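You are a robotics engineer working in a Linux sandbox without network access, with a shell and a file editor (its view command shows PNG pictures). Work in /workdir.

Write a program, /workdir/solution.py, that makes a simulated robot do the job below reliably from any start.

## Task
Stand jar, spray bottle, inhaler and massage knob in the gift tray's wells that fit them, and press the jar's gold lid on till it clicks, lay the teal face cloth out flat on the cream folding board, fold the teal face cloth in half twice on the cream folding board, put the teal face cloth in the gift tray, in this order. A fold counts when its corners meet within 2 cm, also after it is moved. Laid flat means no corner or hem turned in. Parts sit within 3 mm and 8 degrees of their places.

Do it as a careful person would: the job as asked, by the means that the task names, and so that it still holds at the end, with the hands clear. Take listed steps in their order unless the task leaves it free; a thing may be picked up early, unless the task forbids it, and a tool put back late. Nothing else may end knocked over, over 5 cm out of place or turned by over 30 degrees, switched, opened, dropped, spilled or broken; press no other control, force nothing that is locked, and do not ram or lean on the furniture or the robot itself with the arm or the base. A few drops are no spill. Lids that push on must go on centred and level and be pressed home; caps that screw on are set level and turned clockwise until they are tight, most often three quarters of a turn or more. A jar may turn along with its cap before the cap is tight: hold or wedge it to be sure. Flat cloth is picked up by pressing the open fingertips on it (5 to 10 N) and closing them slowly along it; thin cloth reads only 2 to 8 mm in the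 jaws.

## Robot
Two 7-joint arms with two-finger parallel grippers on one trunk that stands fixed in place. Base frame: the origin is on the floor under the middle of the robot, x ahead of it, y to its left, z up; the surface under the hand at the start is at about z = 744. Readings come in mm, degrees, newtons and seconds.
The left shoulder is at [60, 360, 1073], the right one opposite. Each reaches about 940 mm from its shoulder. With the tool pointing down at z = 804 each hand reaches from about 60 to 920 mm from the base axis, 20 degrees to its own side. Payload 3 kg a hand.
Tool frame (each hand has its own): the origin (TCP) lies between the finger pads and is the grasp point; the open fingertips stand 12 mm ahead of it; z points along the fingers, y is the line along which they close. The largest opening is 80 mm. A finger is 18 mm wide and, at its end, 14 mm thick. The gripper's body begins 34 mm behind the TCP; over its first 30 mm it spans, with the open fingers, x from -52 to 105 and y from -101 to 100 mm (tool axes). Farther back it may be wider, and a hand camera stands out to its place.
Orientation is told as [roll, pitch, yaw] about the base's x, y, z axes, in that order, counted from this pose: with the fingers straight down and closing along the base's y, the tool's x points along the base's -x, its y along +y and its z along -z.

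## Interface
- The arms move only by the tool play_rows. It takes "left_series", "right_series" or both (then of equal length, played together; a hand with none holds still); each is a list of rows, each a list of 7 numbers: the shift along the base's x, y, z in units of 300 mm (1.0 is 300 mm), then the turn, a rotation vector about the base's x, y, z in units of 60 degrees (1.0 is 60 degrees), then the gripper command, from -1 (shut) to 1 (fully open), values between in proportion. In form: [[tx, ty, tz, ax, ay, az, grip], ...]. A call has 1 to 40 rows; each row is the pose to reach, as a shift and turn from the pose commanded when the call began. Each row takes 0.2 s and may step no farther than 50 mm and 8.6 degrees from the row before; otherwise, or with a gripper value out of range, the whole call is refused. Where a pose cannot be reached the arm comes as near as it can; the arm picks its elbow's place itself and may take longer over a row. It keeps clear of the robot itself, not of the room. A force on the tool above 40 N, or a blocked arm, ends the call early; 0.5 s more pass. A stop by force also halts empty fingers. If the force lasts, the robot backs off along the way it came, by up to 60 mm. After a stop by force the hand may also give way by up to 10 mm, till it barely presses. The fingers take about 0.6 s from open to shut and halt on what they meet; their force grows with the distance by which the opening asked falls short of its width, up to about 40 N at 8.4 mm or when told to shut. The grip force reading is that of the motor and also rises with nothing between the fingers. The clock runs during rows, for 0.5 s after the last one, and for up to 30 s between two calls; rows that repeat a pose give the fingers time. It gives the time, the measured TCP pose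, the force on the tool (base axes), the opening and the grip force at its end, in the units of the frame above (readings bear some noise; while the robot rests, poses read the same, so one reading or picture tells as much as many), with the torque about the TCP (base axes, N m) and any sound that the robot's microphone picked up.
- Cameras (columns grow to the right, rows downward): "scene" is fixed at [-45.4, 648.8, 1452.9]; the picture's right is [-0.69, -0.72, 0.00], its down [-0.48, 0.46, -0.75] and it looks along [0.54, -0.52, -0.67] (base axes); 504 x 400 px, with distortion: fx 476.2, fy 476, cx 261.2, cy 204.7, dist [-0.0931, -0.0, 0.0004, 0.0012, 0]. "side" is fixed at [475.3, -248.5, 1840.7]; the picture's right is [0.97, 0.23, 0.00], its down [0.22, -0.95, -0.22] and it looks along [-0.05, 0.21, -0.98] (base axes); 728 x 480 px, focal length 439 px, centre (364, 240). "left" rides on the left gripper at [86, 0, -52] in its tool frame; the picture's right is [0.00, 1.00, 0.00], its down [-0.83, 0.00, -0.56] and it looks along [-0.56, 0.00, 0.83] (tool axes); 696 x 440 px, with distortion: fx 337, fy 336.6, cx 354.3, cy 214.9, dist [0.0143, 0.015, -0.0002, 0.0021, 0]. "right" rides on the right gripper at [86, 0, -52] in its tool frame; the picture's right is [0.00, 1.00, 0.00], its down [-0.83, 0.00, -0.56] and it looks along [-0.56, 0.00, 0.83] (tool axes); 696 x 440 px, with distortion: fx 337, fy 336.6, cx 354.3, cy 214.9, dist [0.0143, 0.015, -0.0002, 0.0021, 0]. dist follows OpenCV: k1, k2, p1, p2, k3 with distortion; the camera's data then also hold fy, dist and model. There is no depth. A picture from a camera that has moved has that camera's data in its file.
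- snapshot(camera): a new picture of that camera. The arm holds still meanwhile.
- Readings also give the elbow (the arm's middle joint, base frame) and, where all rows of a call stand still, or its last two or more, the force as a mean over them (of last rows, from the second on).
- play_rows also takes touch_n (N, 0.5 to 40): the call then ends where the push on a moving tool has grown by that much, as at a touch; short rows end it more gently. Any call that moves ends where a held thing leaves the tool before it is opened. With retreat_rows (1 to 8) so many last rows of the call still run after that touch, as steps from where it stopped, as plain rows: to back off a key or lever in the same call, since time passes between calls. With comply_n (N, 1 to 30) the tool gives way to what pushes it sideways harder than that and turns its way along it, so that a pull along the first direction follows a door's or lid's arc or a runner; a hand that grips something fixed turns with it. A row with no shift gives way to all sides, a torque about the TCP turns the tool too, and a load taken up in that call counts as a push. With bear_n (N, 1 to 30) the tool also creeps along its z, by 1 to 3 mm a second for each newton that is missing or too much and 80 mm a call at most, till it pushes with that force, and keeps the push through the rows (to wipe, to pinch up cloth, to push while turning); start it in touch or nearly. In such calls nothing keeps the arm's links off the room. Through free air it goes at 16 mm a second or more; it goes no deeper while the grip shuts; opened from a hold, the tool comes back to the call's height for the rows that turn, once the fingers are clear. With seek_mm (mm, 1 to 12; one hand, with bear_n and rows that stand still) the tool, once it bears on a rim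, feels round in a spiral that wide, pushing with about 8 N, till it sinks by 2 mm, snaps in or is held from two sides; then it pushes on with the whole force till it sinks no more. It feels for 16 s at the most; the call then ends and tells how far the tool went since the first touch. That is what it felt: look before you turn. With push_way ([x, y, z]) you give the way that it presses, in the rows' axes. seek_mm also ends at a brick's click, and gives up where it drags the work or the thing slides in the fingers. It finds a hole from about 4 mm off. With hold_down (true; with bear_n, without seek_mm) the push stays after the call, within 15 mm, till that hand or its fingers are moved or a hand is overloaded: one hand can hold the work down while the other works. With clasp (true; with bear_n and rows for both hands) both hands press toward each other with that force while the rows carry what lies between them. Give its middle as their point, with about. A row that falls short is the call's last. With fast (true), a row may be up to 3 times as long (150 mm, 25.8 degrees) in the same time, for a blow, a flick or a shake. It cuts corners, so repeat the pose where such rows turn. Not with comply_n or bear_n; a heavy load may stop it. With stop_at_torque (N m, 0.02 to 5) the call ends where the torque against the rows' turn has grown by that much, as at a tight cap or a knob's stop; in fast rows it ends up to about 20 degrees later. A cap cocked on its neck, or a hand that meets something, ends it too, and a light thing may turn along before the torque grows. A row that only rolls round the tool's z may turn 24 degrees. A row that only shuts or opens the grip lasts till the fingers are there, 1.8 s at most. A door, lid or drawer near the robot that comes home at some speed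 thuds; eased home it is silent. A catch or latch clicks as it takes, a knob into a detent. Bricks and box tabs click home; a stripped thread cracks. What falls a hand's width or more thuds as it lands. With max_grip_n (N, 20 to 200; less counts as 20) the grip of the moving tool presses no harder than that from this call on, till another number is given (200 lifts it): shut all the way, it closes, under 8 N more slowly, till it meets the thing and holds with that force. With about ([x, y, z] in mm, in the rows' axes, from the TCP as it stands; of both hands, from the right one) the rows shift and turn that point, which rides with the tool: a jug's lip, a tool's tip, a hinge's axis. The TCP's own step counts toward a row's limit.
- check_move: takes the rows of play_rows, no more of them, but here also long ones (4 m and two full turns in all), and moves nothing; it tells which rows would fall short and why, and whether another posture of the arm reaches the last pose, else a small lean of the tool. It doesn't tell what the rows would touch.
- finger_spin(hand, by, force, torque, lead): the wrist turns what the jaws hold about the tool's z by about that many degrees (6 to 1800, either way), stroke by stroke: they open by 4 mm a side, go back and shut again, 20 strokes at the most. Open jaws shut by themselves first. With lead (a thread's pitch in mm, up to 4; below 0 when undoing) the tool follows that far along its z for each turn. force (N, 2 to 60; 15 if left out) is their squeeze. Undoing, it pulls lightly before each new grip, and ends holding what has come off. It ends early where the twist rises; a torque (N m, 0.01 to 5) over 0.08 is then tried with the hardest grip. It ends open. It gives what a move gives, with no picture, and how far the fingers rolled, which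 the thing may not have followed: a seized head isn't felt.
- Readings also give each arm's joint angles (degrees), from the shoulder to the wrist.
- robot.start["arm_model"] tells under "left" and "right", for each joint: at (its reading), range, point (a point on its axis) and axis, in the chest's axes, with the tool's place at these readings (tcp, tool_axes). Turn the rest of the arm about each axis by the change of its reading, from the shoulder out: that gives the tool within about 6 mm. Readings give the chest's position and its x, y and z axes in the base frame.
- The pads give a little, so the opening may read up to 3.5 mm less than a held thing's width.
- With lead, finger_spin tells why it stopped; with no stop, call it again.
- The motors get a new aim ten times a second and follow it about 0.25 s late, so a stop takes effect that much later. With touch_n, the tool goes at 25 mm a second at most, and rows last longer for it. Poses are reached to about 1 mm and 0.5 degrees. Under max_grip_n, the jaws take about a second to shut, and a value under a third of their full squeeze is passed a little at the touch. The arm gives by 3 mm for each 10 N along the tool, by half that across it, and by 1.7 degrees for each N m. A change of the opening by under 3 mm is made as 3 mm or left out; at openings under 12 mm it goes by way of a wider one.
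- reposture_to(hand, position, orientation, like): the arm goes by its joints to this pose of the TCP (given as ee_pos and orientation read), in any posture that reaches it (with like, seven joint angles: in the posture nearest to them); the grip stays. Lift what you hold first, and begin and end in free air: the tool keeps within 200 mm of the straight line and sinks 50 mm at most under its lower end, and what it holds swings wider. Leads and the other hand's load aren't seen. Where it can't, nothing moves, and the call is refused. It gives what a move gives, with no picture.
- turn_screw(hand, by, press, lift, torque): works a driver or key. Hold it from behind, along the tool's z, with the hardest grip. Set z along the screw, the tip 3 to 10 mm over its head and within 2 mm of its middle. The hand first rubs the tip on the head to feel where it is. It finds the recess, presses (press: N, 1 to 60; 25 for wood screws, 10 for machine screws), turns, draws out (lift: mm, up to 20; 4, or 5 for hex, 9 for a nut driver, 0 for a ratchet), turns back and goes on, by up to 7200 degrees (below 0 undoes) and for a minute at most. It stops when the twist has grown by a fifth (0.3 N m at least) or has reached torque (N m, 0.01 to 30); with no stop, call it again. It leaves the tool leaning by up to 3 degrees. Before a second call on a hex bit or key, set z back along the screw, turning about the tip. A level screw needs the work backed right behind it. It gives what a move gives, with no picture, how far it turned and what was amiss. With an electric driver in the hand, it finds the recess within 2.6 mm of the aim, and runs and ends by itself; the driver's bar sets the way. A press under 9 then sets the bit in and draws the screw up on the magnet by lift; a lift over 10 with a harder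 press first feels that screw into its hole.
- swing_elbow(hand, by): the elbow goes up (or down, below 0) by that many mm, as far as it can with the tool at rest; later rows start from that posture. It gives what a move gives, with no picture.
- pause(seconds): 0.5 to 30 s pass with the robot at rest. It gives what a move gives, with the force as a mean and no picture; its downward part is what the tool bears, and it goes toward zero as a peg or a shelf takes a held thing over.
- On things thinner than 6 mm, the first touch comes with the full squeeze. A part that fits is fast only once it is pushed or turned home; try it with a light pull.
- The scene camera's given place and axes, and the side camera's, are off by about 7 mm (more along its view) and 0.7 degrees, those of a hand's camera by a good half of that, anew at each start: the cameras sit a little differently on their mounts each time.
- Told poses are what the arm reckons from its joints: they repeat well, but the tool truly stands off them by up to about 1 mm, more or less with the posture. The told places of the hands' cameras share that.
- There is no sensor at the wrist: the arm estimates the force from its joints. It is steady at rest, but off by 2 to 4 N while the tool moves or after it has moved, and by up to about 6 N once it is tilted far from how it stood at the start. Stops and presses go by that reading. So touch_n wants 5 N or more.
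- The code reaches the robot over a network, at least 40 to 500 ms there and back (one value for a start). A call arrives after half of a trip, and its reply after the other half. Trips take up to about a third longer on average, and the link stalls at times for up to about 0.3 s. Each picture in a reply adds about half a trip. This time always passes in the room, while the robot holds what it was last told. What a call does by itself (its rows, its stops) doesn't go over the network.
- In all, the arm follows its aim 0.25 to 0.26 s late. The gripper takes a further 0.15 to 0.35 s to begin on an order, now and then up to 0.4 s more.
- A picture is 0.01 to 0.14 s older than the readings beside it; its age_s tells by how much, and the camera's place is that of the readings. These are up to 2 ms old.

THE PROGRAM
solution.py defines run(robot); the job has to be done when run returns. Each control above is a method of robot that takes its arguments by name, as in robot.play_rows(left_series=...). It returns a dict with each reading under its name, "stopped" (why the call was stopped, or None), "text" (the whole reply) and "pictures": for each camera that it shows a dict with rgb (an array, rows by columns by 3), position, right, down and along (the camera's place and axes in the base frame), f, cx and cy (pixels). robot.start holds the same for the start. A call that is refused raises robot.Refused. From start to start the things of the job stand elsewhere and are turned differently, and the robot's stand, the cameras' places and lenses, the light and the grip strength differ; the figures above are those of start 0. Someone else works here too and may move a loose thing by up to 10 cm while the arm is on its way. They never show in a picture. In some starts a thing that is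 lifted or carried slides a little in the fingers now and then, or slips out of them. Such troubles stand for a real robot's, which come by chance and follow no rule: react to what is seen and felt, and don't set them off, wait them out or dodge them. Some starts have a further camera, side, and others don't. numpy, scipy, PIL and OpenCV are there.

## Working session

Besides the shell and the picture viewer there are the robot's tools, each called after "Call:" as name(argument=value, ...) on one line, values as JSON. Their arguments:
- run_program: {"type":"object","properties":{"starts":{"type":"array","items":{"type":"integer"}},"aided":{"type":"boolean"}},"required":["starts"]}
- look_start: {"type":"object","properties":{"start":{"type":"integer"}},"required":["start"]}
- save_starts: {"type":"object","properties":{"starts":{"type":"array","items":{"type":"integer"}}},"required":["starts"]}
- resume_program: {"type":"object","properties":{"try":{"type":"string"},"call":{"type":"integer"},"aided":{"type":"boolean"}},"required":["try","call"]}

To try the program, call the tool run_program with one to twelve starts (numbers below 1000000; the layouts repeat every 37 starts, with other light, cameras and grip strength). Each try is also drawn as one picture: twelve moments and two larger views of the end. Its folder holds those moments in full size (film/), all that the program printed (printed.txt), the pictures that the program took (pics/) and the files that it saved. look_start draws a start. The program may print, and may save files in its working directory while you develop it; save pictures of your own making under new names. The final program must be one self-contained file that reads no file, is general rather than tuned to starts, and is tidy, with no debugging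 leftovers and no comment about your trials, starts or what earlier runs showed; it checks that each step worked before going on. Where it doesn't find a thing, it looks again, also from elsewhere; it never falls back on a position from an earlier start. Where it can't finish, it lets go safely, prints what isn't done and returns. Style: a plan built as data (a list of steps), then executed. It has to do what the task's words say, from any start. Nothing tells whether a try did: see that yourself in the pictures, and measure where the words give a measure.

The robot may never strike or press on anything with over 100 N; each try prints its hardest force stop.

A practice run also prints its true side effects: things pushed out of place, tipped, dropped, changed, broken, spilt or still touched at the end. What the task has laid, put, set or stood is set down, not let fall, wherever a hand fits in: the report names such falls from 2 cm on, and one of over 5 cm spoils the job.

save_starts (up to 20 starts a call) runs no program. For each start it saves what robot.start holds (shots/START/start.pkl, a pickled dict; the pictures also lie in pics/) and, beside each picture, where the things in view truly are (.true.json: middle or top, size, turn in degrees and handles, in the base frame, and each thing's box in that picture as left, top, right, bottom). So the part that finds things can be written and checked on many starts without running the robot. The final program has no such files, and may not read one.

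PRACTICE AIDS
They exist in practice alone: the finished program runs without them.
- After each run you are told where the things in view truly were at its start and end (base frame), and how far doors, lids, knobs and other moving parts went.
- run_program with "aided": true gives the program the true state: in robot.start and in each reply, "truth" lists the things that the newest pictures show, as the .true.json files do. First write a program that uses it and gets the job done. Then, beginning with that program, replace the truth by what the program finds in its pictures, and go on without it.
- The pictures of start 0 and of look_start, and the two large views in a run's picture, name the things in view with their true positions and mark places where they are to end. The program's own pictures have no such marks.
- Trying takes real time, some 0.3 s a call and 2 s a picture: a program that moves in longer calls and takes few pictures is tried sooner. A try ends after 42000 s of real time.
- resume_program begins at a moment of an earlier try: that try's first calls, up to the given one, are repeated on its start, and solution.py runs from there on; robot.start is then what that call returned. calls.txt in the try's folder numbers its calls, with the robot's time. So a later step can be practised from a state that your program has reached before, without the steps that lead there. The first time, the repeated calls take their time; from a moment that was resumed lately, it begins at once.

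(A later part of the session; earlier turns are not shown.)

```bash
cd /workdir; cut -c1-330 runs/010_start0/log.txt
```

```text
#1 [1.6 +3s] 5  L [480.0, 399.9, 1130.3] [-0.1, 12.0, -0.1] w80.0 g0.0 F[0.2, 1.1, 0.8] R [479.5, -100.2, 1130.4] [0.0, 11.7, 0.1] w80.0 g0.1 F[-0.9, 0.6, 0.2] 
#2 look left
#3 look right
#4 [4.0 +5s] 8  L [329.7, 559.9, 1099.4] [0.1, 0.2, 0.3] w80.0 g0.1 F[-0.2, 0.1, 0.9] 
#5 [6.0 +3s] 7  R [580.4, 24.3, 992.2] [0.1, 22.3, -0.2] w80.0 g0.1 F[-2.4, 2.4, 0.1] 
#6 look right
#7 [8.7 +5s] 10  R [554.4, 72.9, 934.5] [0.1, 21.8, 55.4] w80.0 g0.0 F[-0.7, 1.4, -0.3] 
#8 look right
#9 [13.0 +9s] 17  R [329.4, -480.1, 1100.3] [0.0, 0.0, -0.1] w80.0 g0.0 F[0.3, 0.7, -0.5] 
#10 [17.1 +9s] 17  L [580.3, 24.5, 993.1] [0.0, 21.6, -0.1] w80.0 g0.0 F[0.6, 0.6, -0.2] 
#11 look left
#12 [19.8 +5s] 10  L [553.9, -25.9, 934.3] [-0.2, 22.2, -55.5] w80.0 g0.0 F[-1.7, 1.6, -1.5] 
#13 look left
> note_tray View
< note_tray True
#14 [24.7 +9s] 12  L [582.2, 366.6, 1039.7] [-0.2, 22.1, 0.1] w80.0 g0.0 F[-1.4, 0.6, -0.6] 
#15 look left
> next_transfer jar
< next_transfer (jar, None, G(13,left,25,10), G(65,left,25,-70))
> take jar G(13,left,25,10)
#16 [28.0 +7s] 11  L [542.3, 437.7, 822.6] [0.1, -25.0, 9.9] w53.0 g0.1 F[-1.5, -1.1, -0.1] 
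#17 look left
#18 [29.2 +2s] 2  L [540.6, 438.2, 797.5] [0.1, -25.0, 9.9] w53.0 g0.0 F[-0.2, 0.2, -1.6] 
#19 [30.2 +3s] 1 {'touch_n': 9} L [540.7, 438.9, 785.3] [-0.3, -25.2, 10.7] w53.0 g0.1 F[-1.4, -0.6, -3.3] 
#20 [31.9 +6s] 1  L [540.7, 438.5, 785.4] [-0.3, -25.3, 10.6] w36.9 g39.8 F[-1.0, -0.7, -3.6] 
#21 look left
< take P[18.5 -0.  41.5]
> put_in_well jar P[18.5 -0.  41.5] G(65,left,25,-70)
> carry jar P[18.5 -0.  41.5] G(65,left,25,-70) [ 435.1 -385.1  815.2]
#22 [38.4 +22s] 29  L [434.7, -384.7, 860.7] [0.0, -25.0, -70.0] w36.9 g39.7 F[0.7, 0.8, 0.9] 
< carry True
#23 look left
inhand jar [18.5 -0.  41.5] [18.3 -0.  43.1] [ 0.1 -1. ] 0.9615384615384616
> note_tray View jar
< note_tray True
well True [ 435.7 -383.4  744. ]
#24 [39.6 +4s] 3  L [435.5, -382.9, 810.3] [0.1, -25.1, -70.0] w36.9 g39.8 F[-1.2, -1.1, -0.7] 
aim [ 0.1 -0.3 20.9]
#25 [41.5 +7s] 2 {'touch_n': 6} L [435.6, -382.9, 789.2] [0.0, -25.0, -69.9] w36.9 g40.4 F[1.3, -1.6, 2.1] stopped in row 2 (left hand): the force on the tool changed by as much as was asked; the commanded pose now lies on the row's line, as far along as the tool got
depth [ 0.1 -0.2 -0.2]
#26 [42.7 +3s] 1  L [435.6, -382.9, 789.1] [0.0, -25.0, -69.9] w48.8 g0.1 F[0.9, -1.5, 2.0] 
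#27 [43.6 +3s] 2  L [435.6, -381.9, 825.4] [0.0, -24.9, -69.9] w48.8 g0.1 F[-0.1, -0.1, -1.4] 
#28 look left
< put_in_well True
> next_transfer spray bottle
< next_transfer (spray bottle, None, G(5,left,10,10), G(5,left,10,-60))
> take spray bottle G(5,left,10,10)
#29 [49.0 +11s] 23  L [638.2, 461.5, 861.9] [0.0, -9.5, 9.8] w35.9 g0.0 F[0.9, 1.5, -0.9] 
#30 look left
#31 [50.3 +3s] 2  L [635.9, 460.7, 836.1] [0.0, -10.3, 9.8] w35.9 g0.1 F[-1.4, 1.1, -0.7] 
#32 [52.6 +5s] 3 {'touch_n': 9} L [635.0, 461.3, 793.7] [0.0, -10.3, 10.3] w35.9 g0.2 F[-1.6, -1.1, -0.6] 
#33 [53.8 +3s] 1  L [635.0, 461.3, 793.8] [0.0, -10.3, 10.3] w18.8 g39.8 F[-1.6, -0.9, -0.5] 
#34 look left
< take P[ 8.4 -0.4 53.2]
> put_in_well spray bottle P[ 8.4 -0.4 53.2] G(5,left,10,-60)
> carry spray bottle P[ 8.4 -0.4 53.2] G(5,left,10,-60) [ 427.1 -331.2  815.2]
#35 [60.1 +18s] 28  L [426.7, -330.6, 868.2] [-0.1, -9.8, -59.8] w18.8 g40.1 F[-0.7, 0.8, 0.6] 
< carry True
#36 look left
inhand spray bottle [ 8.4 -0.4 53.2] [ 8.4 -0.3 53.4] [ 0.3 -0.2] 0.6709558823529411
> note_tray View spray bottle
< note_tray True
well True [ 427. -331.  744.]
#37 [61.3 +3s] 3  L [427.4, -329.9, 819.1] [-0.1, -9.9, -60.3] w18.8 g39.9 F[0.5, -0.4, 1.2] 
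aim [ 0.4  0.1 21.3]
#38 [62.9 +5s] 2 {'touch_n': 6} L [427.1, -329.9, 797.3] [0.0, -10.3, -59.8] w18.8 g40.0 F[0.0, 1.0, 4.6] 
depth [ 0.4 -0.2 -0.5]
#39 [64.4 +4s] 1  L [427.3, -330.0, 797.3] [0.0, -10.3, -59.8] w31.9 g0.1 F[1.1, -0.1, -0.1] 
#40 [65.6 +2s] 3  L [426.5, -329.4, 862.5] [0.3, -10.0, -59.9] w31.9 g0.1 F[0.1, 0.2, 1.4] 
#41 look left
< put_in_well True
> next_transfer inhaler
< next_transfer (inhaler, None, G(5,left,10,0), G(5,left,10,-60))
> take inhaler G(5,left,10,0)
#42 [70.4 +8s] 20  L [686.9, 348.8, 848.9] [-0.3, -9.8, -0.1] w31.9 g0.0 F[-0.6, 1.2, -1.4] 
#43 look left
#44 [71.5 +2s] 2  L [685.4, 347.4, 823.6] [0.1, -10.1, -0.1] w31.9 g0.1 F[1.1, 1.4, -0.1] 
#45 [73.3 +4s] 2 {'touch_n': 9} L [685.6, 348.1, 792.7] [0.1, -10.1, -0.2] w31.9 g0.0 F[0.1, 0.6, -0.6] 
#46 [74.7 +3s] 1  L [685.6, 348.2, 793.0] [0.1, -10.1, 0.2] w15.0 g39.7 F[0.2, -0.3, -0.9] 
#47 look left
< take P[ 9.7  0.5 52.1]
> put_in_well inhaler P[ 9.7  0.5 52.1] G(5,left,10,-60)
> carry inhaler P[ 9.7  0.5 52.1] G(5,left,10,-60) [ 419.9 -286.6  815.2]
#48 [80.1 +15s] 24  L [419.2, -287.2, 867.3] [0.1, -10.2, -60.0] w15.0 g40.0 F[-1.1, 1.3, 0.1] 
< carry True
#49 look left
inhand inhaler [ 9.7  0.5 52.1] [ 8.6  1.1 52.6] [-0.4  0.7] 0.8983050847457628
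> note_tray View inhaler
< note_tray True
well True [ 420.2 -286.6  744. ]
#50 [81.4 +3s] 3  L [420.6, -287.5, 817.4] [0.0, -9.8, -60.0] w15.0 g40.3 F[0.2, 1.6, 1.2] 
aim [ 0.5  0.  20.4]
#51 [82.9 +4s] 2 {'touch_n': 6} L [420.0, -287.6, 796.8] [-0.1, -9.8, -60.0] w15.0 g39.3 F[-0.3, 1.0, 5.2] 
depth [-0.2 -0.1 -0.2]
#52 [84.5 +5s] 1  L [419.9, -287.4, 796.7] [-0.1, -9.8, -60.0] w29.1 g0.0 F[0.3, 0.1, 0.2] 
#53 [85.6 +2s] 3  L [419.5, -287.2, 850.7] [0.0, -10.1, -60.0] w29.1 g0.0 F[0.9, -0.1, 1.4] 
#54 look left
< put_in_well True
> next_transfer massage knob
< next_transfer (massage knob, None, G(0,left,0,-20), G(2,left,0,-80))
> take massage knob G(0,left,0,-20)
#55 [89.7 +9s] 15  L [451.3, 234.9, 840.6] [-0.2, 0.2, -20.1] w53.0 g0.1 F[0.6, 1.1, 0.9] 
#56 look left
#57 [90.8 +2s] 2  L [451.2, 235.6, 814.8] [0.2, 0.1, -20.1] w53.0 g0.1 F[-1.2, 0.6, -1.0] 
#58 [92.4 +4s] 2 {'touch_n': 9} L [450.0, 234.9, 788.3] [-0.1, -0.2, -19.7] w53.0 g0.1 F[-1.6, 0.8, 1.6] 
#59 [94.0 +4s] 1  L [450.3, 234.6, 788.4] [-0.1, -0.2, -19.7] w35.5 g40.0 F[-0.2, -0.4, 1.6] 
#60 look left
< take P[-0.   0.9 48.4]
> put_in_well massage knob P[-0.   0.9 48.4] G(2,left,0,-80)
> carry massage knob P[-0.   0.9 48.4] G(2,left,0,-80) [ 413.2 -243.2  815.2]
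#61 [98.5 +12s] 19  L [412.7, -243.1, 863.3] [0.1, 0.0, -80.0] w35.5 g39.7 F[-0.2, -0.1, 0.5] 
< carry True
#62 look left
inhand massage knob [-0.   0.9 48.4] [ 1.1  1.1 47.7] [ 0.2 -2.1] 0.9402985074626866
> note_tray View massage knob
< note_tray True
well True [ 413.4 -243.   744. ]
#63 [99.8 +5s] 3  L [412.8, -242.9, 812.9] [0.1, 0.0, -79.9] w35.5 g39.4 F[-0.7, -0.1, 0.6] 
aim [ 0.4  0.2 20.5]
#64 [101.3 +5s] 2 {'touch_n': 6} L [412.4, -243.4, 791.6] [-0.4, -0.2, -80.5] w35.5 g40.0 F[-0.3, 1.3, 4.4] 
depth [-0.4 -0.5 -0.8]
#65 [102.2 +3s] 1  L [412.3, -243.4, 789.4] [-0.4, -0.2, -80.5] w49.6 g0.2 F[-1.3, -0.9, 1.1] 
#66 [103.4 +3s] 3  L [412.4, -242.8, 841.3] [-0.3, -0.3, -80.5] w49.6 g0.0 F[-0.3, 0.4, -0.1] 
#67 look left
< put_in_well True
> next_transfer gold lid
< next_transfer (gold lid, None, G(36,left,18,-10), G(16,left,18,-60))
> take gold lid G(36,left,18,-10)
#68 [107.6 +8s] 16  L [590.4, 276.7, 799.3] [-0.2, -17.8, -9.8] w60.4 g0.0 F[-0.1, -0.3, -0.5] 
#69 look left
#70 [108.7 +2s] 2  L [591.1, 275.5, 775.6] [0.3, -18.0, -10.0] w60.4 g0.0 F[-0.5, 0.8, 1.3] 
#71 [109.8 +2s] 1 {'touch_n': 9} L [590.4, 276.1, 760.7] [-0.1, -17.6, -9.8] w60.4 g0.0 F[-0.8, -0.5, 0.2] 
#72 [111.5 +4s] 1  L [590.7, 276.3, 760.9] [-0.1, -17.7, -9.8] w42.8 g39.8 F[-0.9, -0.6, 0.2] 
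#73 look left
< take P[ 6.8  0.2 19.8]
> put_lid_on gold lid P[ 6.8  0.2 19.8] G(16,left,18,-60)
> carry gold lid P[ 6.8  0.2 19.8] G(16,left,18,-60) [ 435.8 -383.1  834. ]
#74 [117.3 +19s] 26  L [436.1, -382.7, 855.1] [0.0, -18.4, -60.2] w42.8 g39.9 F[-0.9, -1.0, 0.1] 
< carry True
#75 look left
jar [ 0.3 -0.6  0. ] 0.7664233576642335
#76 [118.6 +4s] 3  L [436.1, -384.5, 806.6] [-0.2, -17.9, -60.2] w42.8 g40.5 F[0.4, -1.3, -0.3] 
#77 [119.8 +4s] 1 {'touch_n': 6} L [436.7, -384.7, 801.5] [0.1, -17.9, -59.9] w42.8 g39.8 F[-1.6, 0.1, 0.4] stopped in row 1 (left hand): the force on the tool changed by as much as was asked; the commanded pose now lies on the row's line, as far along as the tool got
lid touch [ 0.6 -0.5 36.6] clock: 119.8
left_ee_pos: [436.7, -384.7, 801.5]
left_orientation: [0.1, -17.9, -59.9]
left_ft_force: [-1.6, 0.1, 0.4]
left_ft_torque: [-0.11, -0.15, -0.07]
left_width: 42.8
left_gripper_force: 39.8
left_joint angles: [69.0, 67.8, -9.6, 56.7, 10.8, 38.4, -0.6]
left_elbow: [189.2, 63.2, 1117.1]
right_ee_pos: [330.0, -479.9, 1100.1]
right_orientation: [0.0, 0.1, 0.0]
right_ft_force: [-0.3, 1.8, 1.3]
right_ft_torque: [-0.26, -0.06, 0.22]
right_width: 80.0
right_gripper_force: 0.0
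right_joint angles: [-2.4, -51.3, -17.9, 155.7, -14.4, 74.7, -9.9]
right_elbow: [-138.0, -376.9, 1332.0]
left joints allow a turn about the tool's z of: [230.0, -130.0]
chest position: [0.1, -0.1, 1072.8]
chest axes: [[1.0, 0.0, 0.0], [0.0, 1.0, 0.0], [0.0, 0.0, 1.0]]
stopped in row 1 (left hand): the force on the tool changed by as much as was asked; the commanded pose now lies on the row's line, as far along as the tool got
#78 [122.0 +8s] 8 {'bear_n': 15, 'push_way': [0, 0, -1]} L [436.3, -385.3, 794.1] [0.1, -18.4, -59.9] w42.8 g39.9 F[-3.1, 4.9, 14.1]  ('heard', 'snap')
lid press 15 [ 0.3 -1.3 29.2] clock: 122.0
left_ee_pos: [436.3, -385.3, 794.1]
left_orientation: [0.1, -18.4, -59.9]
left_ft_force: [-3.1, 4.9, 14.1]
left_mean force: [-2.21, 4.08, 10.77]
left_ft_torque: [-0.07, -0.06, 0.05]
left_width: 42.8
left_gripper_force: 39.9
left_joint angles: [68.9, 68.7, -9.4, 56.4, 10.7, 37.3, -0.6]
left_elbow: [189.0, 63.0, 1112.1]
right_ee_pos: [329.8, -479.5, 1100.3]
right_orientation: [-0.1, 0.0, 0.0]
right_ft_force: [-0.4, 1.7, 1.2]
right_mean force: [-0.36, 1.72, 1.26]
right_ft_torque: [-0.22, -0.12, 0.18]
right_width: 80.0
right_gripper_force: 0.0
right_joint angles: [-2.4, -51.3, -17.9, 155.7, -14.4, 74.7, -9.9]
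right_elbow: [-138.0, -376.9, 1332.0]
left joints allow a turn about the tool's z of: [230.0, -130.0]
chest position: [-0.2, 0.2, 1072.8]
chest axes: [[1.0, 0.0, 0.0003], [0.0, 1.0, -0.0003], [-0.0003, 0.0003, 1.0]]
heard: snap ['stopped', 'text', 'clock', 'left_ee_pos', 'left_orientation', 'left_ft_force', 'left_mean force', 'left_ft_torque', 'left_width', 'left_gripper_force', 'left_joint angles', 'left_elbow', 'right_ee_pos', 'right_orientation', 'right_ft_force', 'right_mean force', 'right_ft_torque', 'right_width', 'right_gripper_force
#79 [124.2 +9s] 8 {'bear_n': 30, 'push_way': [0, 0, -1]} L [437.3, -387.4, 793.0] [0.2, -19.0, -59.9] w43.1 g40.3 F[-2.9, 8.6, 29.2] 
lid press 30 [ 1.5 -3.5 28.1] clock: 124.2
left_ee_pos: [437.3, -387.4, 793.0]
left_orientation: [0.2, -19.0, -59.9]
left_ft_force: [-2.9, 8.6, 29.2]
left_mean force: [-4.71, 8.91, 27.05]
left_ft_torque: [-0.1, -0.01, 0.01]
left_width: 43.1
left_gripper_force: 40.3
left_joint angles: [68.8, 69.3, -9.4, 55.5, 10.6, 36.9, -0.3]
left_elbow: [189.9, 62.0, 1108.0]
right_ee_pos: [329.7, -479.2, 1100.6]
right_orientation: [-0.1, 0.0, 0.0]
right_ft_force: [-0.3, 1.7, 1.2]
right_mean force: [-0.39, 1.7, 1.23]
right_ft_torque: [-0.23, -0.11, 0.18]
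right_width: 80.0
right_gripper_force: 0.2
right_joint angles: [-2.4, -51.3, -17.9, 155.7, -14.4, 74.7, -9.9]
right_elbow: [-138.0, -376.9, 1332.0]
left joints allow a turn about the tool's z of: [230.0, -130.0]
chest position: [-0.3, 0.4, 1072.8]
chest axes: [[1.0, 0.0, 0.0005], [0.0, 1.0, -0.0005], [-0.0005, 0.0005, 1.0]] ['stopped', 'text', 'clock', 'left_ee_pos', 'left_orientation', 'left_ft_force', 'left_mean force', 'left_ft_torque', 'left_width', 'left_gripper_force', 'left_joint angles', 'left_elbow', 'right_ee_pos', 'right_orientation', 'right_ft_force', 'right_m
#80 [126.1 +7s] 1  L [437.4, -387.7, 793.1] [0.1, -19.0, -59.8] w56.0 g0.1 F[0.7, 0.2, 0.7] 
#81 [127.2 +2s] 3  L [436.4, -384.2, 810.4] [0.1, -17.7, -59.9] w56.0 g0.0 F[-1.1, 1.2, 0.3] 
#82 look left
< put_lid_on True
#83 [128.1 +2s] 1  L [436.3, -384.4, 822.4] [0.1, -17.7, -59.9] w56.0 g0.1 F[-0.3, 1.2, 0.2] 
#84 [133.7 +13s] 25  L [329.5, 560.2, 1100.2] [-0.1, -0.3, -0.1] w80.0 g0.0 F[-0.8, 1.1, 1.2] 
```

View /workdir/runs/010_start0/film.png

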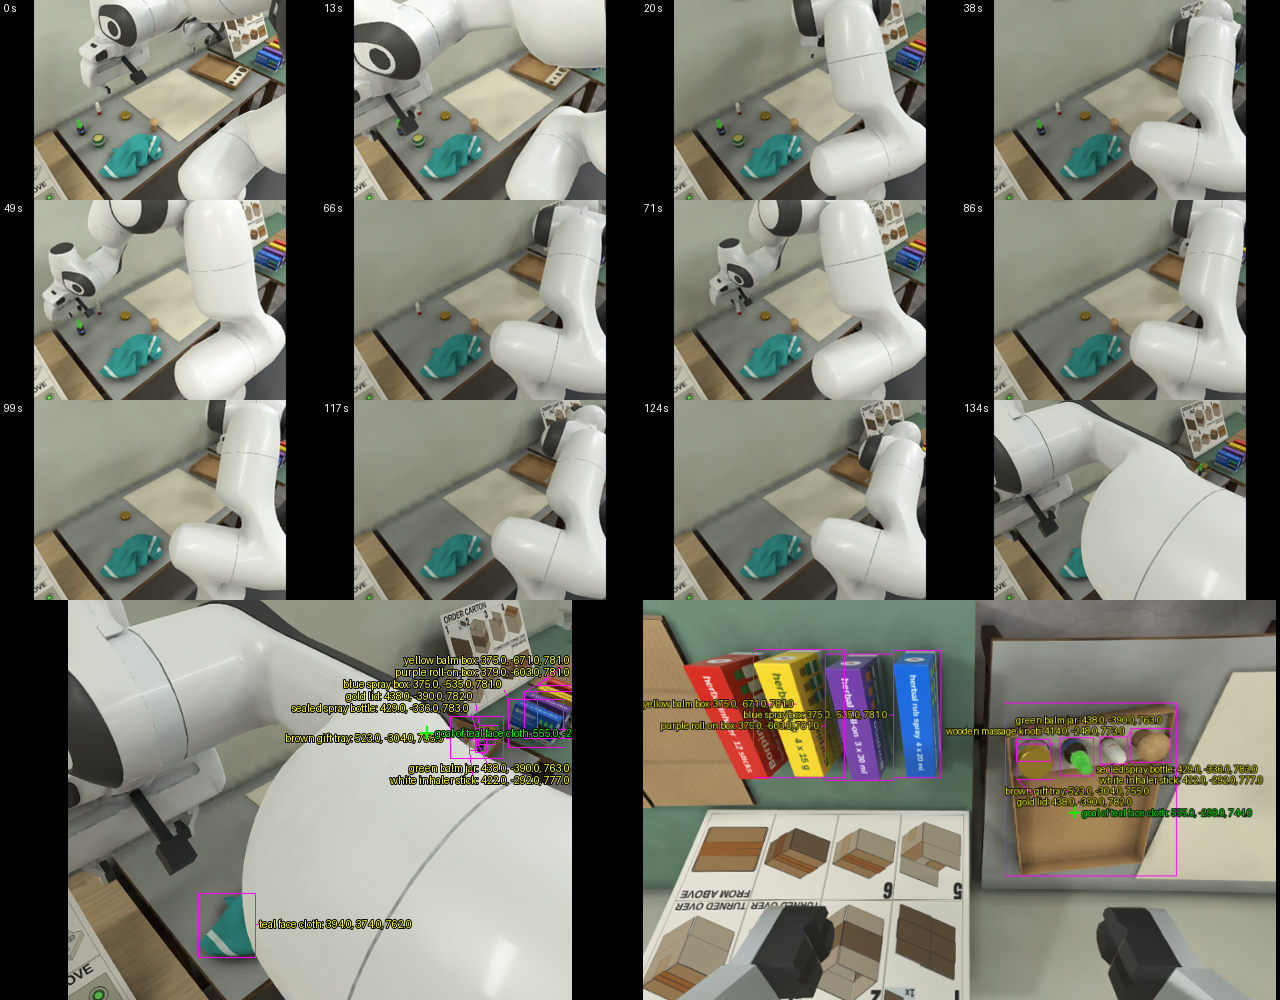

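```bash
cd /workdir; ls; wc -l src/*.py dev/*.py tools/*; cat src/10_head.py src/20_view.py
```

```text
dev
pics
runs
scratch
shots
solution.py
src
start0
tools
  133 src/10_head.py
  273 src/20_view.py
  162 src/30_things.py
  119 src/40_arms.py
  137 src/50_room.py
  142 src/60_job.py
  146 src/65_rigid.py
   21 src/90_run.py
  114 dev/base.py
   43 dev/clothx.py
   59 dev/debug.py
    6 tools/build.sh
   23 tools/heaps.py
   14 tools/mont.py
   41 tools/off.py
   10 tools/summ.py
 1443 total
"""Pack a gift tray: four things into their wells, the lid onto the jar, and a face cloth
that is spread on the folding board, folded twice and laid into the tray's compartment.

Lengths are in mm, angles in degrees, all in the robot's base frame.
"""
import itertools
import math
from collections import namedtuple

import cv2
import numpy as np
from scipy import ndimage
from scipy.optimize import least_squares
from scipy.spatial.transform import Rotation

HANDS = ("left", "right")
OTHER = {"left": "right", "right": "left"}
UP = np.array([0.0, 0.0, 1.0])

# Measures of the workplace, from the board's middle.
TABLE_Z = 740.0
BOARD_Z = 744.0
BOARD_HALF = 183.0
EDGE_BLOOM = 1.7                            # the bright board looks this much wider
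TABLE_LOW, TABLE_HIGH = np.array([-220.0, -475.0]), np.array([220.0, 505.0])
WALL_X = 228.0
KEEP_OUT = (((-170, 605), (230, 1100), 1010), ((-450, 530), (-210, 1100), 830),
            ((15, -1000), (230, -495), 1010), ((-230, -1000), (15, -530), 830))

# Measures of the tray, in its own frame: x along the row of wells, y toward that row.
TRAY_HALF = np.array([103.0, 134.0])
TRAY_WALL = 4.0
TRAY_FLOOR_Z, INSERT_Z, RIM_Z = 744.0, 760.2, 770.0
INSERT_FROM = 65.0
COMPARTMENT = np.array([0.0, -33.0])
WELLS = {"jar": (-69.8, 98.2, 22.5), "spray bottle": (-16.9, 98.2, 15.8),
         "inhaler": (28.1, 98.2, 9.2), "massage knob": (72.1, 98.2, 12.7)}

# Measures of the robot; those of a hand are in its tool frame.
SHOULDER = {"left": np.array([60.0, 360.0, 1073.0]), "right": np.array([60.0, -360.0, 1073.0])}
CAMERA_SPOT = np.array([86.0, 0.0, -52.0])
CAMERA_TILT = 34.0
PAD_SPOT = np.array([0.3, 44.8, 1.4])       # the middle of what the camera sees of an open finger's pad
FINGERTIP = 12.0

Pose = namedtuple("Pose", "p R")            # a place and axes (columns)


class Trouble(Exception):
    """A step cannot be completed."""


# ---------------------------------------------------------------- geometry

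def unit(v):
    v = np.asarray(v, float)
    return v / max(np.linalg.norm(v), 1e-9)


def dist(a, b):
    return float(np.linalg.norm(np.subtract(a, b)))


def at_height(xy, z):
    xy = np.asarray(xy, float)[..., :2]
    return np.concatenate([xy, np.full(xy.shape[:-1] + (1,), float(z))], -1)


def heading(v):
    return math.degrees(math.atan2(v[1], v[0]))


def direction(angle):
    return np.array([math.cos(math.radians(angle)), math.sin(math.radians(angle))])


def across(v):
    return np.array([-v[1], v[0]])


def spin(angle):
    return np.column_stack([direction(angle), direction(angle + 90)])


def wrap(angle, period=360.0):
    return (angle + period / 2) % period - period / 2


def ring(n):
    a = np.arange(n) * 2 * math.pi / n
    return np.column_stack([np.cos(a), np.sin(a)])


def disc(radius):
    return cv2.getStructuringElement(cv2.MORPH_ELLIPSE, (2 * int(radius) + 1,) * 2)


def turn(axis, angle):
    return Rotation.from_rotvec(unit(axis) * math.radians(angle)).as_matrix()


def tool(yaw=0.0, pitch=0.0, roll=0.0):
    """The tool's axes for an orientation; a negative pitch points the fingers ahead."""
    return Rotation.from_euler("xyz", [roll, pitch, yaw], degrees=True).as_matrix() * [-1, 1, -1]


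def angles_of(R):
    """Yaw, pitch and roll of the tool's axes."""
    return Rotation.from_matrix(R * [-1, 1, -1]).as_euler("xyz", degrees=True)[::-1]


def shifted(pose, by):
    return Pose(pose.p + by, pose.R)


def between(a, b, share):
    return Pose(a.p + (b.p - a.p) * share, tool(*(angles_of(a.R) * (1 - share) + angles_of(b.R) * share)))


def turn_between(a, b):
    return math.degrees(Rotation.from_matrix(b.R @ a.R.T).magnitude())


def relative(frame, pose):
    return Pose((pose.p - frame.p) @ frame.R, frame.R.T @ pose.R)


def absolute(frame, pose):
    return Pose(frame.p + frame.R @ pose.p, frame.R @ pose.R)


def upright(p):
    return Pose(np.asarray(p, float), np.eye(3))


# ---------------------------------------------------------------- pictures

def colour_of(rgb):
    """Per pixel the logarithms of red to green, of blue to green and of the brightness."""
    r, g, b = np.moveaxis(np.log(rgb.astype(np.float32) + 8), -1, 0)
    return np.stack([r - g, b - g, (r + g + b) / 3], -1)


def likeness(colour, tint, spread):
    """1 where a colour has this tint, falling to 0 away from it."""
    return np.exp(-0.5 * (((colour[..., :2] - np.float32(tint)) / np.float32(spread)) ** 2).sum(-1))


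class View:
    """A picture of a hand's camera. Once that is calibrated, colours are told against the board's cream."""

    def __init__(self, picture, hand_pose, opening):
        self.rgb = np.ascontiguousarray(picture["rgb"], np.uint8)
        self.colour = cv2.GaussianBlur(colour_of(self.rgb), (0, 0), 0.7)
        self.hand = hand_pose
        u, _, vt = np.linalg.svd(np.array([picture[k] for k in ("right", "down", "along")], float).T)
        self.told = Pose(np.array(picture["position"], float), u @ vt)
        self.place, self.axes = self.told
        self.lens = np.array([[picture["f"], 0, picture["cx"]],
                              [0, picture.get("fy", picture["f"]), picture["cy"]], [0, 0, 1.0]])
        self.distortion = np.array(picture.get("dist", [0] * 5), float)
        self.opening = opening
        self.hide_fingers(6.0)

    def correct(self, offset, mount):
        """Correct the told camera by an offset in the base frame and a shift and turn in its own axes."""
        self.place = self.told.p - offset + self.told.R @ mount[:3]
        self.axes = self.told.R @ Rotation.from_rotvec(np.radians(mount[3:])).as_matrix()

    def tool_point(self, point):
        return self.hand.p + point @ self.hand.R.T

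    def project(self, points):
        points = np.asarray(points, float)
        c = (points.reshape(-1, 3) - self.place) @ self.axes
        x, y = np.clip(c[:, :2] / np.maximum(c[:, 2:], 0.01), -1.6, 1.6).T
        k1, k2, p1, p2, k3 = self.distortion
        r2 = x * x + y * y
        gain = 1 + r2 * (k1 + r2 * (k2 + r2 * k3))
        u = x * gain + 2 * p1 * x * y + p2 * (r2 + 2 * x * x)
        v = y * gain + p1 * (r2 + 2 * y * y) + 2 * p2 * x * y
        pixels = np.column_stack([u, v]) * np.diag(self.lens)[:2] + self.lens[:2, 2]
        return pixels.reshape(points.shape[:-1] + (2,))

    def on_plane(self, pixels, z):
        """Where the rays through these pixels meet the height z."""
        flat = cv2.undistortPoints(np.asarray(pixels, float).reshape(-1, 1, 2), self.lens, self.distortion)
        rays = np.column_stack([flat.reshape(-1, 2), np.ones(len(flat))]) @ self.axes.T
        return self.place[:2] + rays[:, :2] * ((z - self.place[2]) / np.minimum(rays[:, 2:], -1e-3))

    def pixel_size(self, point):
        return dist(point, self.place) / self.lens[0, 0]

    def sample(self, points, image=None):
        """The colours at a 2-D array of points, and where these are in plain sight."""
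        pixels = self.project(points).astype(np.float32)
        u, v = pixels[..., 0], pixels[..., 1]
        values = cv2.remap(self.colour if image is None else image, u, v, cv2.INTER_LINEAR)
        hidden = cv2.remap(self.hidden, u, v, cv2.INTER_NEAREST, borderMode=cv2.BORDER_CONSTANT, borderValue=1)
        return values, hidden == 0

    def hide_fingers(self, margin):
        self.hidden = np.ones(self.rgb.shape[:2], np.uint8)
        self.hidden[2:-2, 2:-2] = 0
        sections = ((-margin, FINGERTIP + margin), (14 + margin, FINGERTIP + margin), (-margin, -30), (32, -30))
        for side in (-1, 1):
            corners = np.array([[x, side * (self.opening / 2 + y), z] for x in (-9 - margin, 9 + margin) for y, z in sections])
            hull = cv2.convexHull(np.round(self.project(self.tool_point(corners))).astype(np.int32))
            cv2.fillConvexPoly(self.hidden, hull, 1)


class Plan:
    """A view redrawn from above at one height: rows run along x, columns along y."""

    def __init__(self, view, low, high, z, step=1.0):
        self.low, self.step = np.array(low, float), step
        self.grid = np.stack(np.meshgrid(np.arange(low[0], high[0], step), np.arange(low[1], high[1], step),
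                                         indexing="ij"), -1)
        self.colour, self.seen = view.sample(at_height(self.grid, z))

    def cell(self, xy):
        return (np.asarray(xy, float) - self.low) / self.step

    def place(self, cell):
        return self.low + np.asarray(cell, float) * self.step

    def read(self, image, xy):
        return ndimage.map_coordinates(image, np.moveaxis(self.cell(xy), -1, 0), order=1, mode="constant")


def find_edges(view, points, outward, reach, least):
    """From each point look along `outward` for the steepest fall in brightness.

    Returns the pixels of these edges and which of the points have a clear one.
    """
    offsets = np.linspace(-reach, reach, 49)
    values, seen = view.sample(points[:, None] + outward[:, None] * offsets[:, None], view.rgb.astype(np.float32))
    level = values.mean(-1)
    fall = -ndimage.gaussian_filter1d(level, 1.5, axis=1, order=1, mode="nearest")
    fall[~ndimage.minimum_filter1d(seen, 11, axis=1)] = 0
    best = np.clip(fall.argmax(1), 1, len(offsets) - 2)
    rows = np.arange(len(points))
    before, peak, after = (fall[rows, best + k] for k in (-1, 0, 1))
    fine = np.clip(0.5 * (before - after) / np.minimum(before - 2 * peak + after, -1e-6), -1, 1)
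    offset = (best + fine) * (offsets[1] - offsets[0]) - reach
    inner, outer = level[rows, np.maximum(best - 5, 0)], level[rows, np.minimum(best + 5, len(offsets) - 1)]
    clear = (before > 0) & (after > 0) & (inner - outer > least * inner) & (np.abs(offset) < 0.9 * reach)
    return view.project(points + outward * offset[:, None]), clear


# ---------------------------------------------------------------- the board and the cameras' mounts

def find_board(views):
    """The middle of the bright square, roughly, or None."""
    step, total = 3.0, 0.0
    half = round(BOARD_HALF / step)
    for view in views:
        plan = Plan(view, (100, -600), (1150, 950), BOARD_Z, step)
        clear = ndimage.minimum_filter(plan.seen, 7)
        sides = []
        for axis in (0, 1):
            rise = np.where(clear, ndimage.gaussian_filter1d(plan.colour[..., 2], 1.5, axis=axis, order=1), 0)
            line = ndimage.uniform_filter1d(rise.clip(-0.04, 0.04), 2 * half, axis=1 - axis) / 0.04
            sides += [np.roll(line, half, axis), -np.roll(line, -half, axis)]
        total = np.maximum(total, np.array(sides))
    score = total.sum(0) + 2 * total.min(0)
    best = np.unravel_index(score.argmax(), score.shape)
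    return plan.place(best) if score[best] > 2.0 else None


def board_edges(view, board, reach):
    """Pixels on the board's rim, and the outward direction (degrees from the board's x) of their side."""
    angles = np.repeat([0, 90, 180, 270], 30)
    normals = np.array([direction(board[2] + a) for a in angles])
    along = np.tile(np.linspace(-0.94, 0.94, 30), 4)[:, None] * (normals @ spin(-90))
    points = at_height(board[:2] + BOARD_HALF * (normals + along), BOARD_Z)
    pixels, clear = find_edges(view, points, at_height(normals, 0), reach, 0.08)
    clear &= (normals @ (view.place[:2] - board[:2])) < BOARD_HALF + 20      # no side face in sight
    return pixels[clear], angles[clear]


def find_pads(views):
    """The middles (pixels) of the open fingers' dark pads, which stay put from picture to picture, or None."""
    level = np.median([view.colour[..., 2] for view in views], 0).astype(np.float32)
    found = []
    for side in (-1, 1):
        u, v = np.round(views[0].project(views[0].tool_point(PAD_SPOT * (1, side, 1)))).astype(int)
        left, top = max(u - 90, 0), v - 100
        window = level[top:v + 100, left:u + 90]
        smooth = cv2.blur(window, (25, 25))
        seed = np.unravel_index(smooth.argmin(), smooth.shape)
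        dark = window < (smooth[seed] + np.percentile(window, 60)) / 2
        labels = ndimage.label(cv2.morphologyEx(dark.astype(np.uint8), cv2.MORPH_OPEN, disc(4)))[0]
        rows, columns = np.nonzero((labels == labels[seed]) & (labels > 0))
        if not 2500 < len(rows) < 9000:
            return None
        found.append([left + columns.mean(), top + rows.mean()])
    return np.array(found)


class Camera:
    """A hand camera's mount and colour cast, fitted to its pictures of the board and of its own fingers."""

    def __init__(self, views, middle):
        self.offset = np.median([view.told.p - view.tool_point(CAMERA_SPOT) for view in views], 0)
        pads = find_pads(views)
        expected = np.array([0, 0, 0, 0, 0, 0, *middle, 0, EDGE_BLOOM])
        doubt = np.array([3, 3, 6, 0.35, 0.35, 0.35, 20, 20, 0.5, 0.4])

        def misfit(values, edges):
            parts = [(values - expected) / doubt]
            for view, (pixels, angles) in zip(views, edges):
                view.correct(self.offset, values[:6])
                if len(pixels):
                    a = np.radians(values[8] + angles)
                    x, y = (view.on_plane(pixels, BOARD_Z) - values[6:8]).T
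                    parts.append(x * np.cos(a) + y * np.sin(a) - BOARD_HALF - values[9])
                if pads is not None:
                    parts.append((view.project(view.tool_point(PAD_SPOT * [[1, -1, 1], [1, 1, 1]])) - pads).ravel() / 1.5)
            return np.concatenate(parts)

        values = expected
        for reach in (20.0, 8.0):
            edges = [board_edges(view, values[6:9], reach) for view in views]
            values = least_squares(misfit, values, args=(edges,), loss="soft_l1", f_scale=reach / 8, max_nfev=20).x
            left_over = np.abs(misfit(values, edges))
        self.mount, self.board = values[:6], values[6:8]
        self.fits = pads is not None and len(left_over) > 100 and np.median(left_over) < 0.8
        samples = [view.sample(at_height(self.board + 110 * ring(24), BOARD_Z)[None]) for view in views]
        self.cream = np.median(np.vstack([values[seen] for values, seen in samples]), 0)

    def adopt(self, view):
        view.correct(self.offset, self.mount)
        view.colour -= self.cream
        view.hide_fingers(2.5)
        return view


# ---------------------------------------------------------------- the tray

WOOD = (0.19, -0.26), (0.07, 0.09)


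class Tray(namedtuple("Tray", "middle yaw")):
    def point(self, xy):
        return self.middle + np.asarray(xy, float)[..., :2] @ spin(self.yaw).T

    def local(self, xy):
        return (np.asarray(xy, float)[..., :2] - self.middle) @ spin(self.yaw)

    def well(self, name):
        return at_height(self.point(WELLS[name]), TRAY_FLOOR_Z)


def sight_tray(view, low, high):
    """The tray, roughly, by its brown compartment and rim around the pale insert, or None."""
    step = 4.0
    plan = Plan(view, low - 60, high + 60, INSERT_Z, step)
    on_table = ((plan.grid > low - 10) & (plan.grid < high + 10)).all(-1)
    brown = (likeness(plan.colour, *WOOD) > 0.2) & on_table & plan.seen
    if brown.sum() < 300:
        return None
    pale = (likeness(plan.colour, (0, 0), (0.06, 0.06)) > 0.3) & (plan.colour[..., 2] > np.median(plan.colour[brown, 2]) + 0.25)
    rows, columns = (slice(max(c.min() - 40, 0), c.max() + 40) for c in np.nonzero(brown))
    maps = [((2.0 * m - 1) * plan.seen)[rows, columns].astype(np.float32) for m in (brown, pale)]
    offsets = np.stack(np.meshgrid(*[np.arange(-48, 49) * step] * 2, indexing="ij"), -1)
    best = (1.0, None)
    for yaw in np.arange(-180, 180, 4.0):
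        x, y = np.moveaxis(offsets @ spin(yaw), -1, 0)
        beyond = np.maximum(np.abs(x) - TRAY_HALF[0], np.abs(y) - TRAY_HALF[1])
        solid = np.all([np.hypot(x - u, y - v) > radius for u, v, radius in WELLS.values()], 0)
        insert = (y > INSERT_FROM) & (beyond < -5) & solid
        rim = (y > INSERT_FROM) & (beyond >= -5) & (beyond < 1)
        compartment, around = (y < INSERT_FROM - 4) & (beyond < 0), (beyond > 4) & (beyond < 24)
        patterns = (0.5 * (compartment / compartment.sum() - around / around.sum() + rim / rim.sum()),
                    0.7 * insert / insert.sum())
        score = sum(cv2.filter2D(m, -1, p.astype(np.float32), borderType=cv2.BORDER_CONSTANT) for m, p in zip(maps, patterns))
        if score.max() > best[0]:
            cell = np.unravel_index(score.argmax(), score.shape)
            best = score.max(), Tray(plan.place(np.add(cell, (rows.start, columns.start))), yaw)
    return best[1]


def fit_wells(view, tray, names):
    """Fit the tray to the rims of these empty wells, the first of them above all. None if that one isn't seen."""
    wells = np.repeat([WELLS[name] for name in names], 36, 0)
    outward = np.tile(ring(36), (len(names), 1))
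    weight = np.where(np.arange(len(wells)) < 36, 1.0, 0.5)
    for reach in (9.0, 5.0, 3.0):
        rims = at_height(tray.point(wells) + outward * wells[:, 2:], INSERT_Z)
        pixels, clear = find_edges(view, rims, at_height(-outward, 0), reach, 0.1)
        if clear.sum() < 12:
            return None
        rims, start = view.on_plane(pixels, INSERT_Z), tray

        def moved(change):
            turned = Tray(start.middle, start.yaw + change[2])
            return Tray(start.middle + change[:2] + start.point(wells[0]) - turned.point(wells[0]), turned.yaw)

        def gaps(change):
            return np.linalg.norm(rims - moved(change).point(wells), axis=1) - wells[:, 2]

        change = least_squares(lambda c: np.append((gaps(c) * weight)[clear], c[2] * 0.3), np.zeros(3),
                               loss="cauchy", f_scale=reach / 6, max_nfev=15).x
        tray, hits = moved(change), clear & (np.abs(gaps(change)) < 0.4 + view.pixel_size(tray.well(names[0])))
    return tray if hits[:36].sum() >= 18 else None
```

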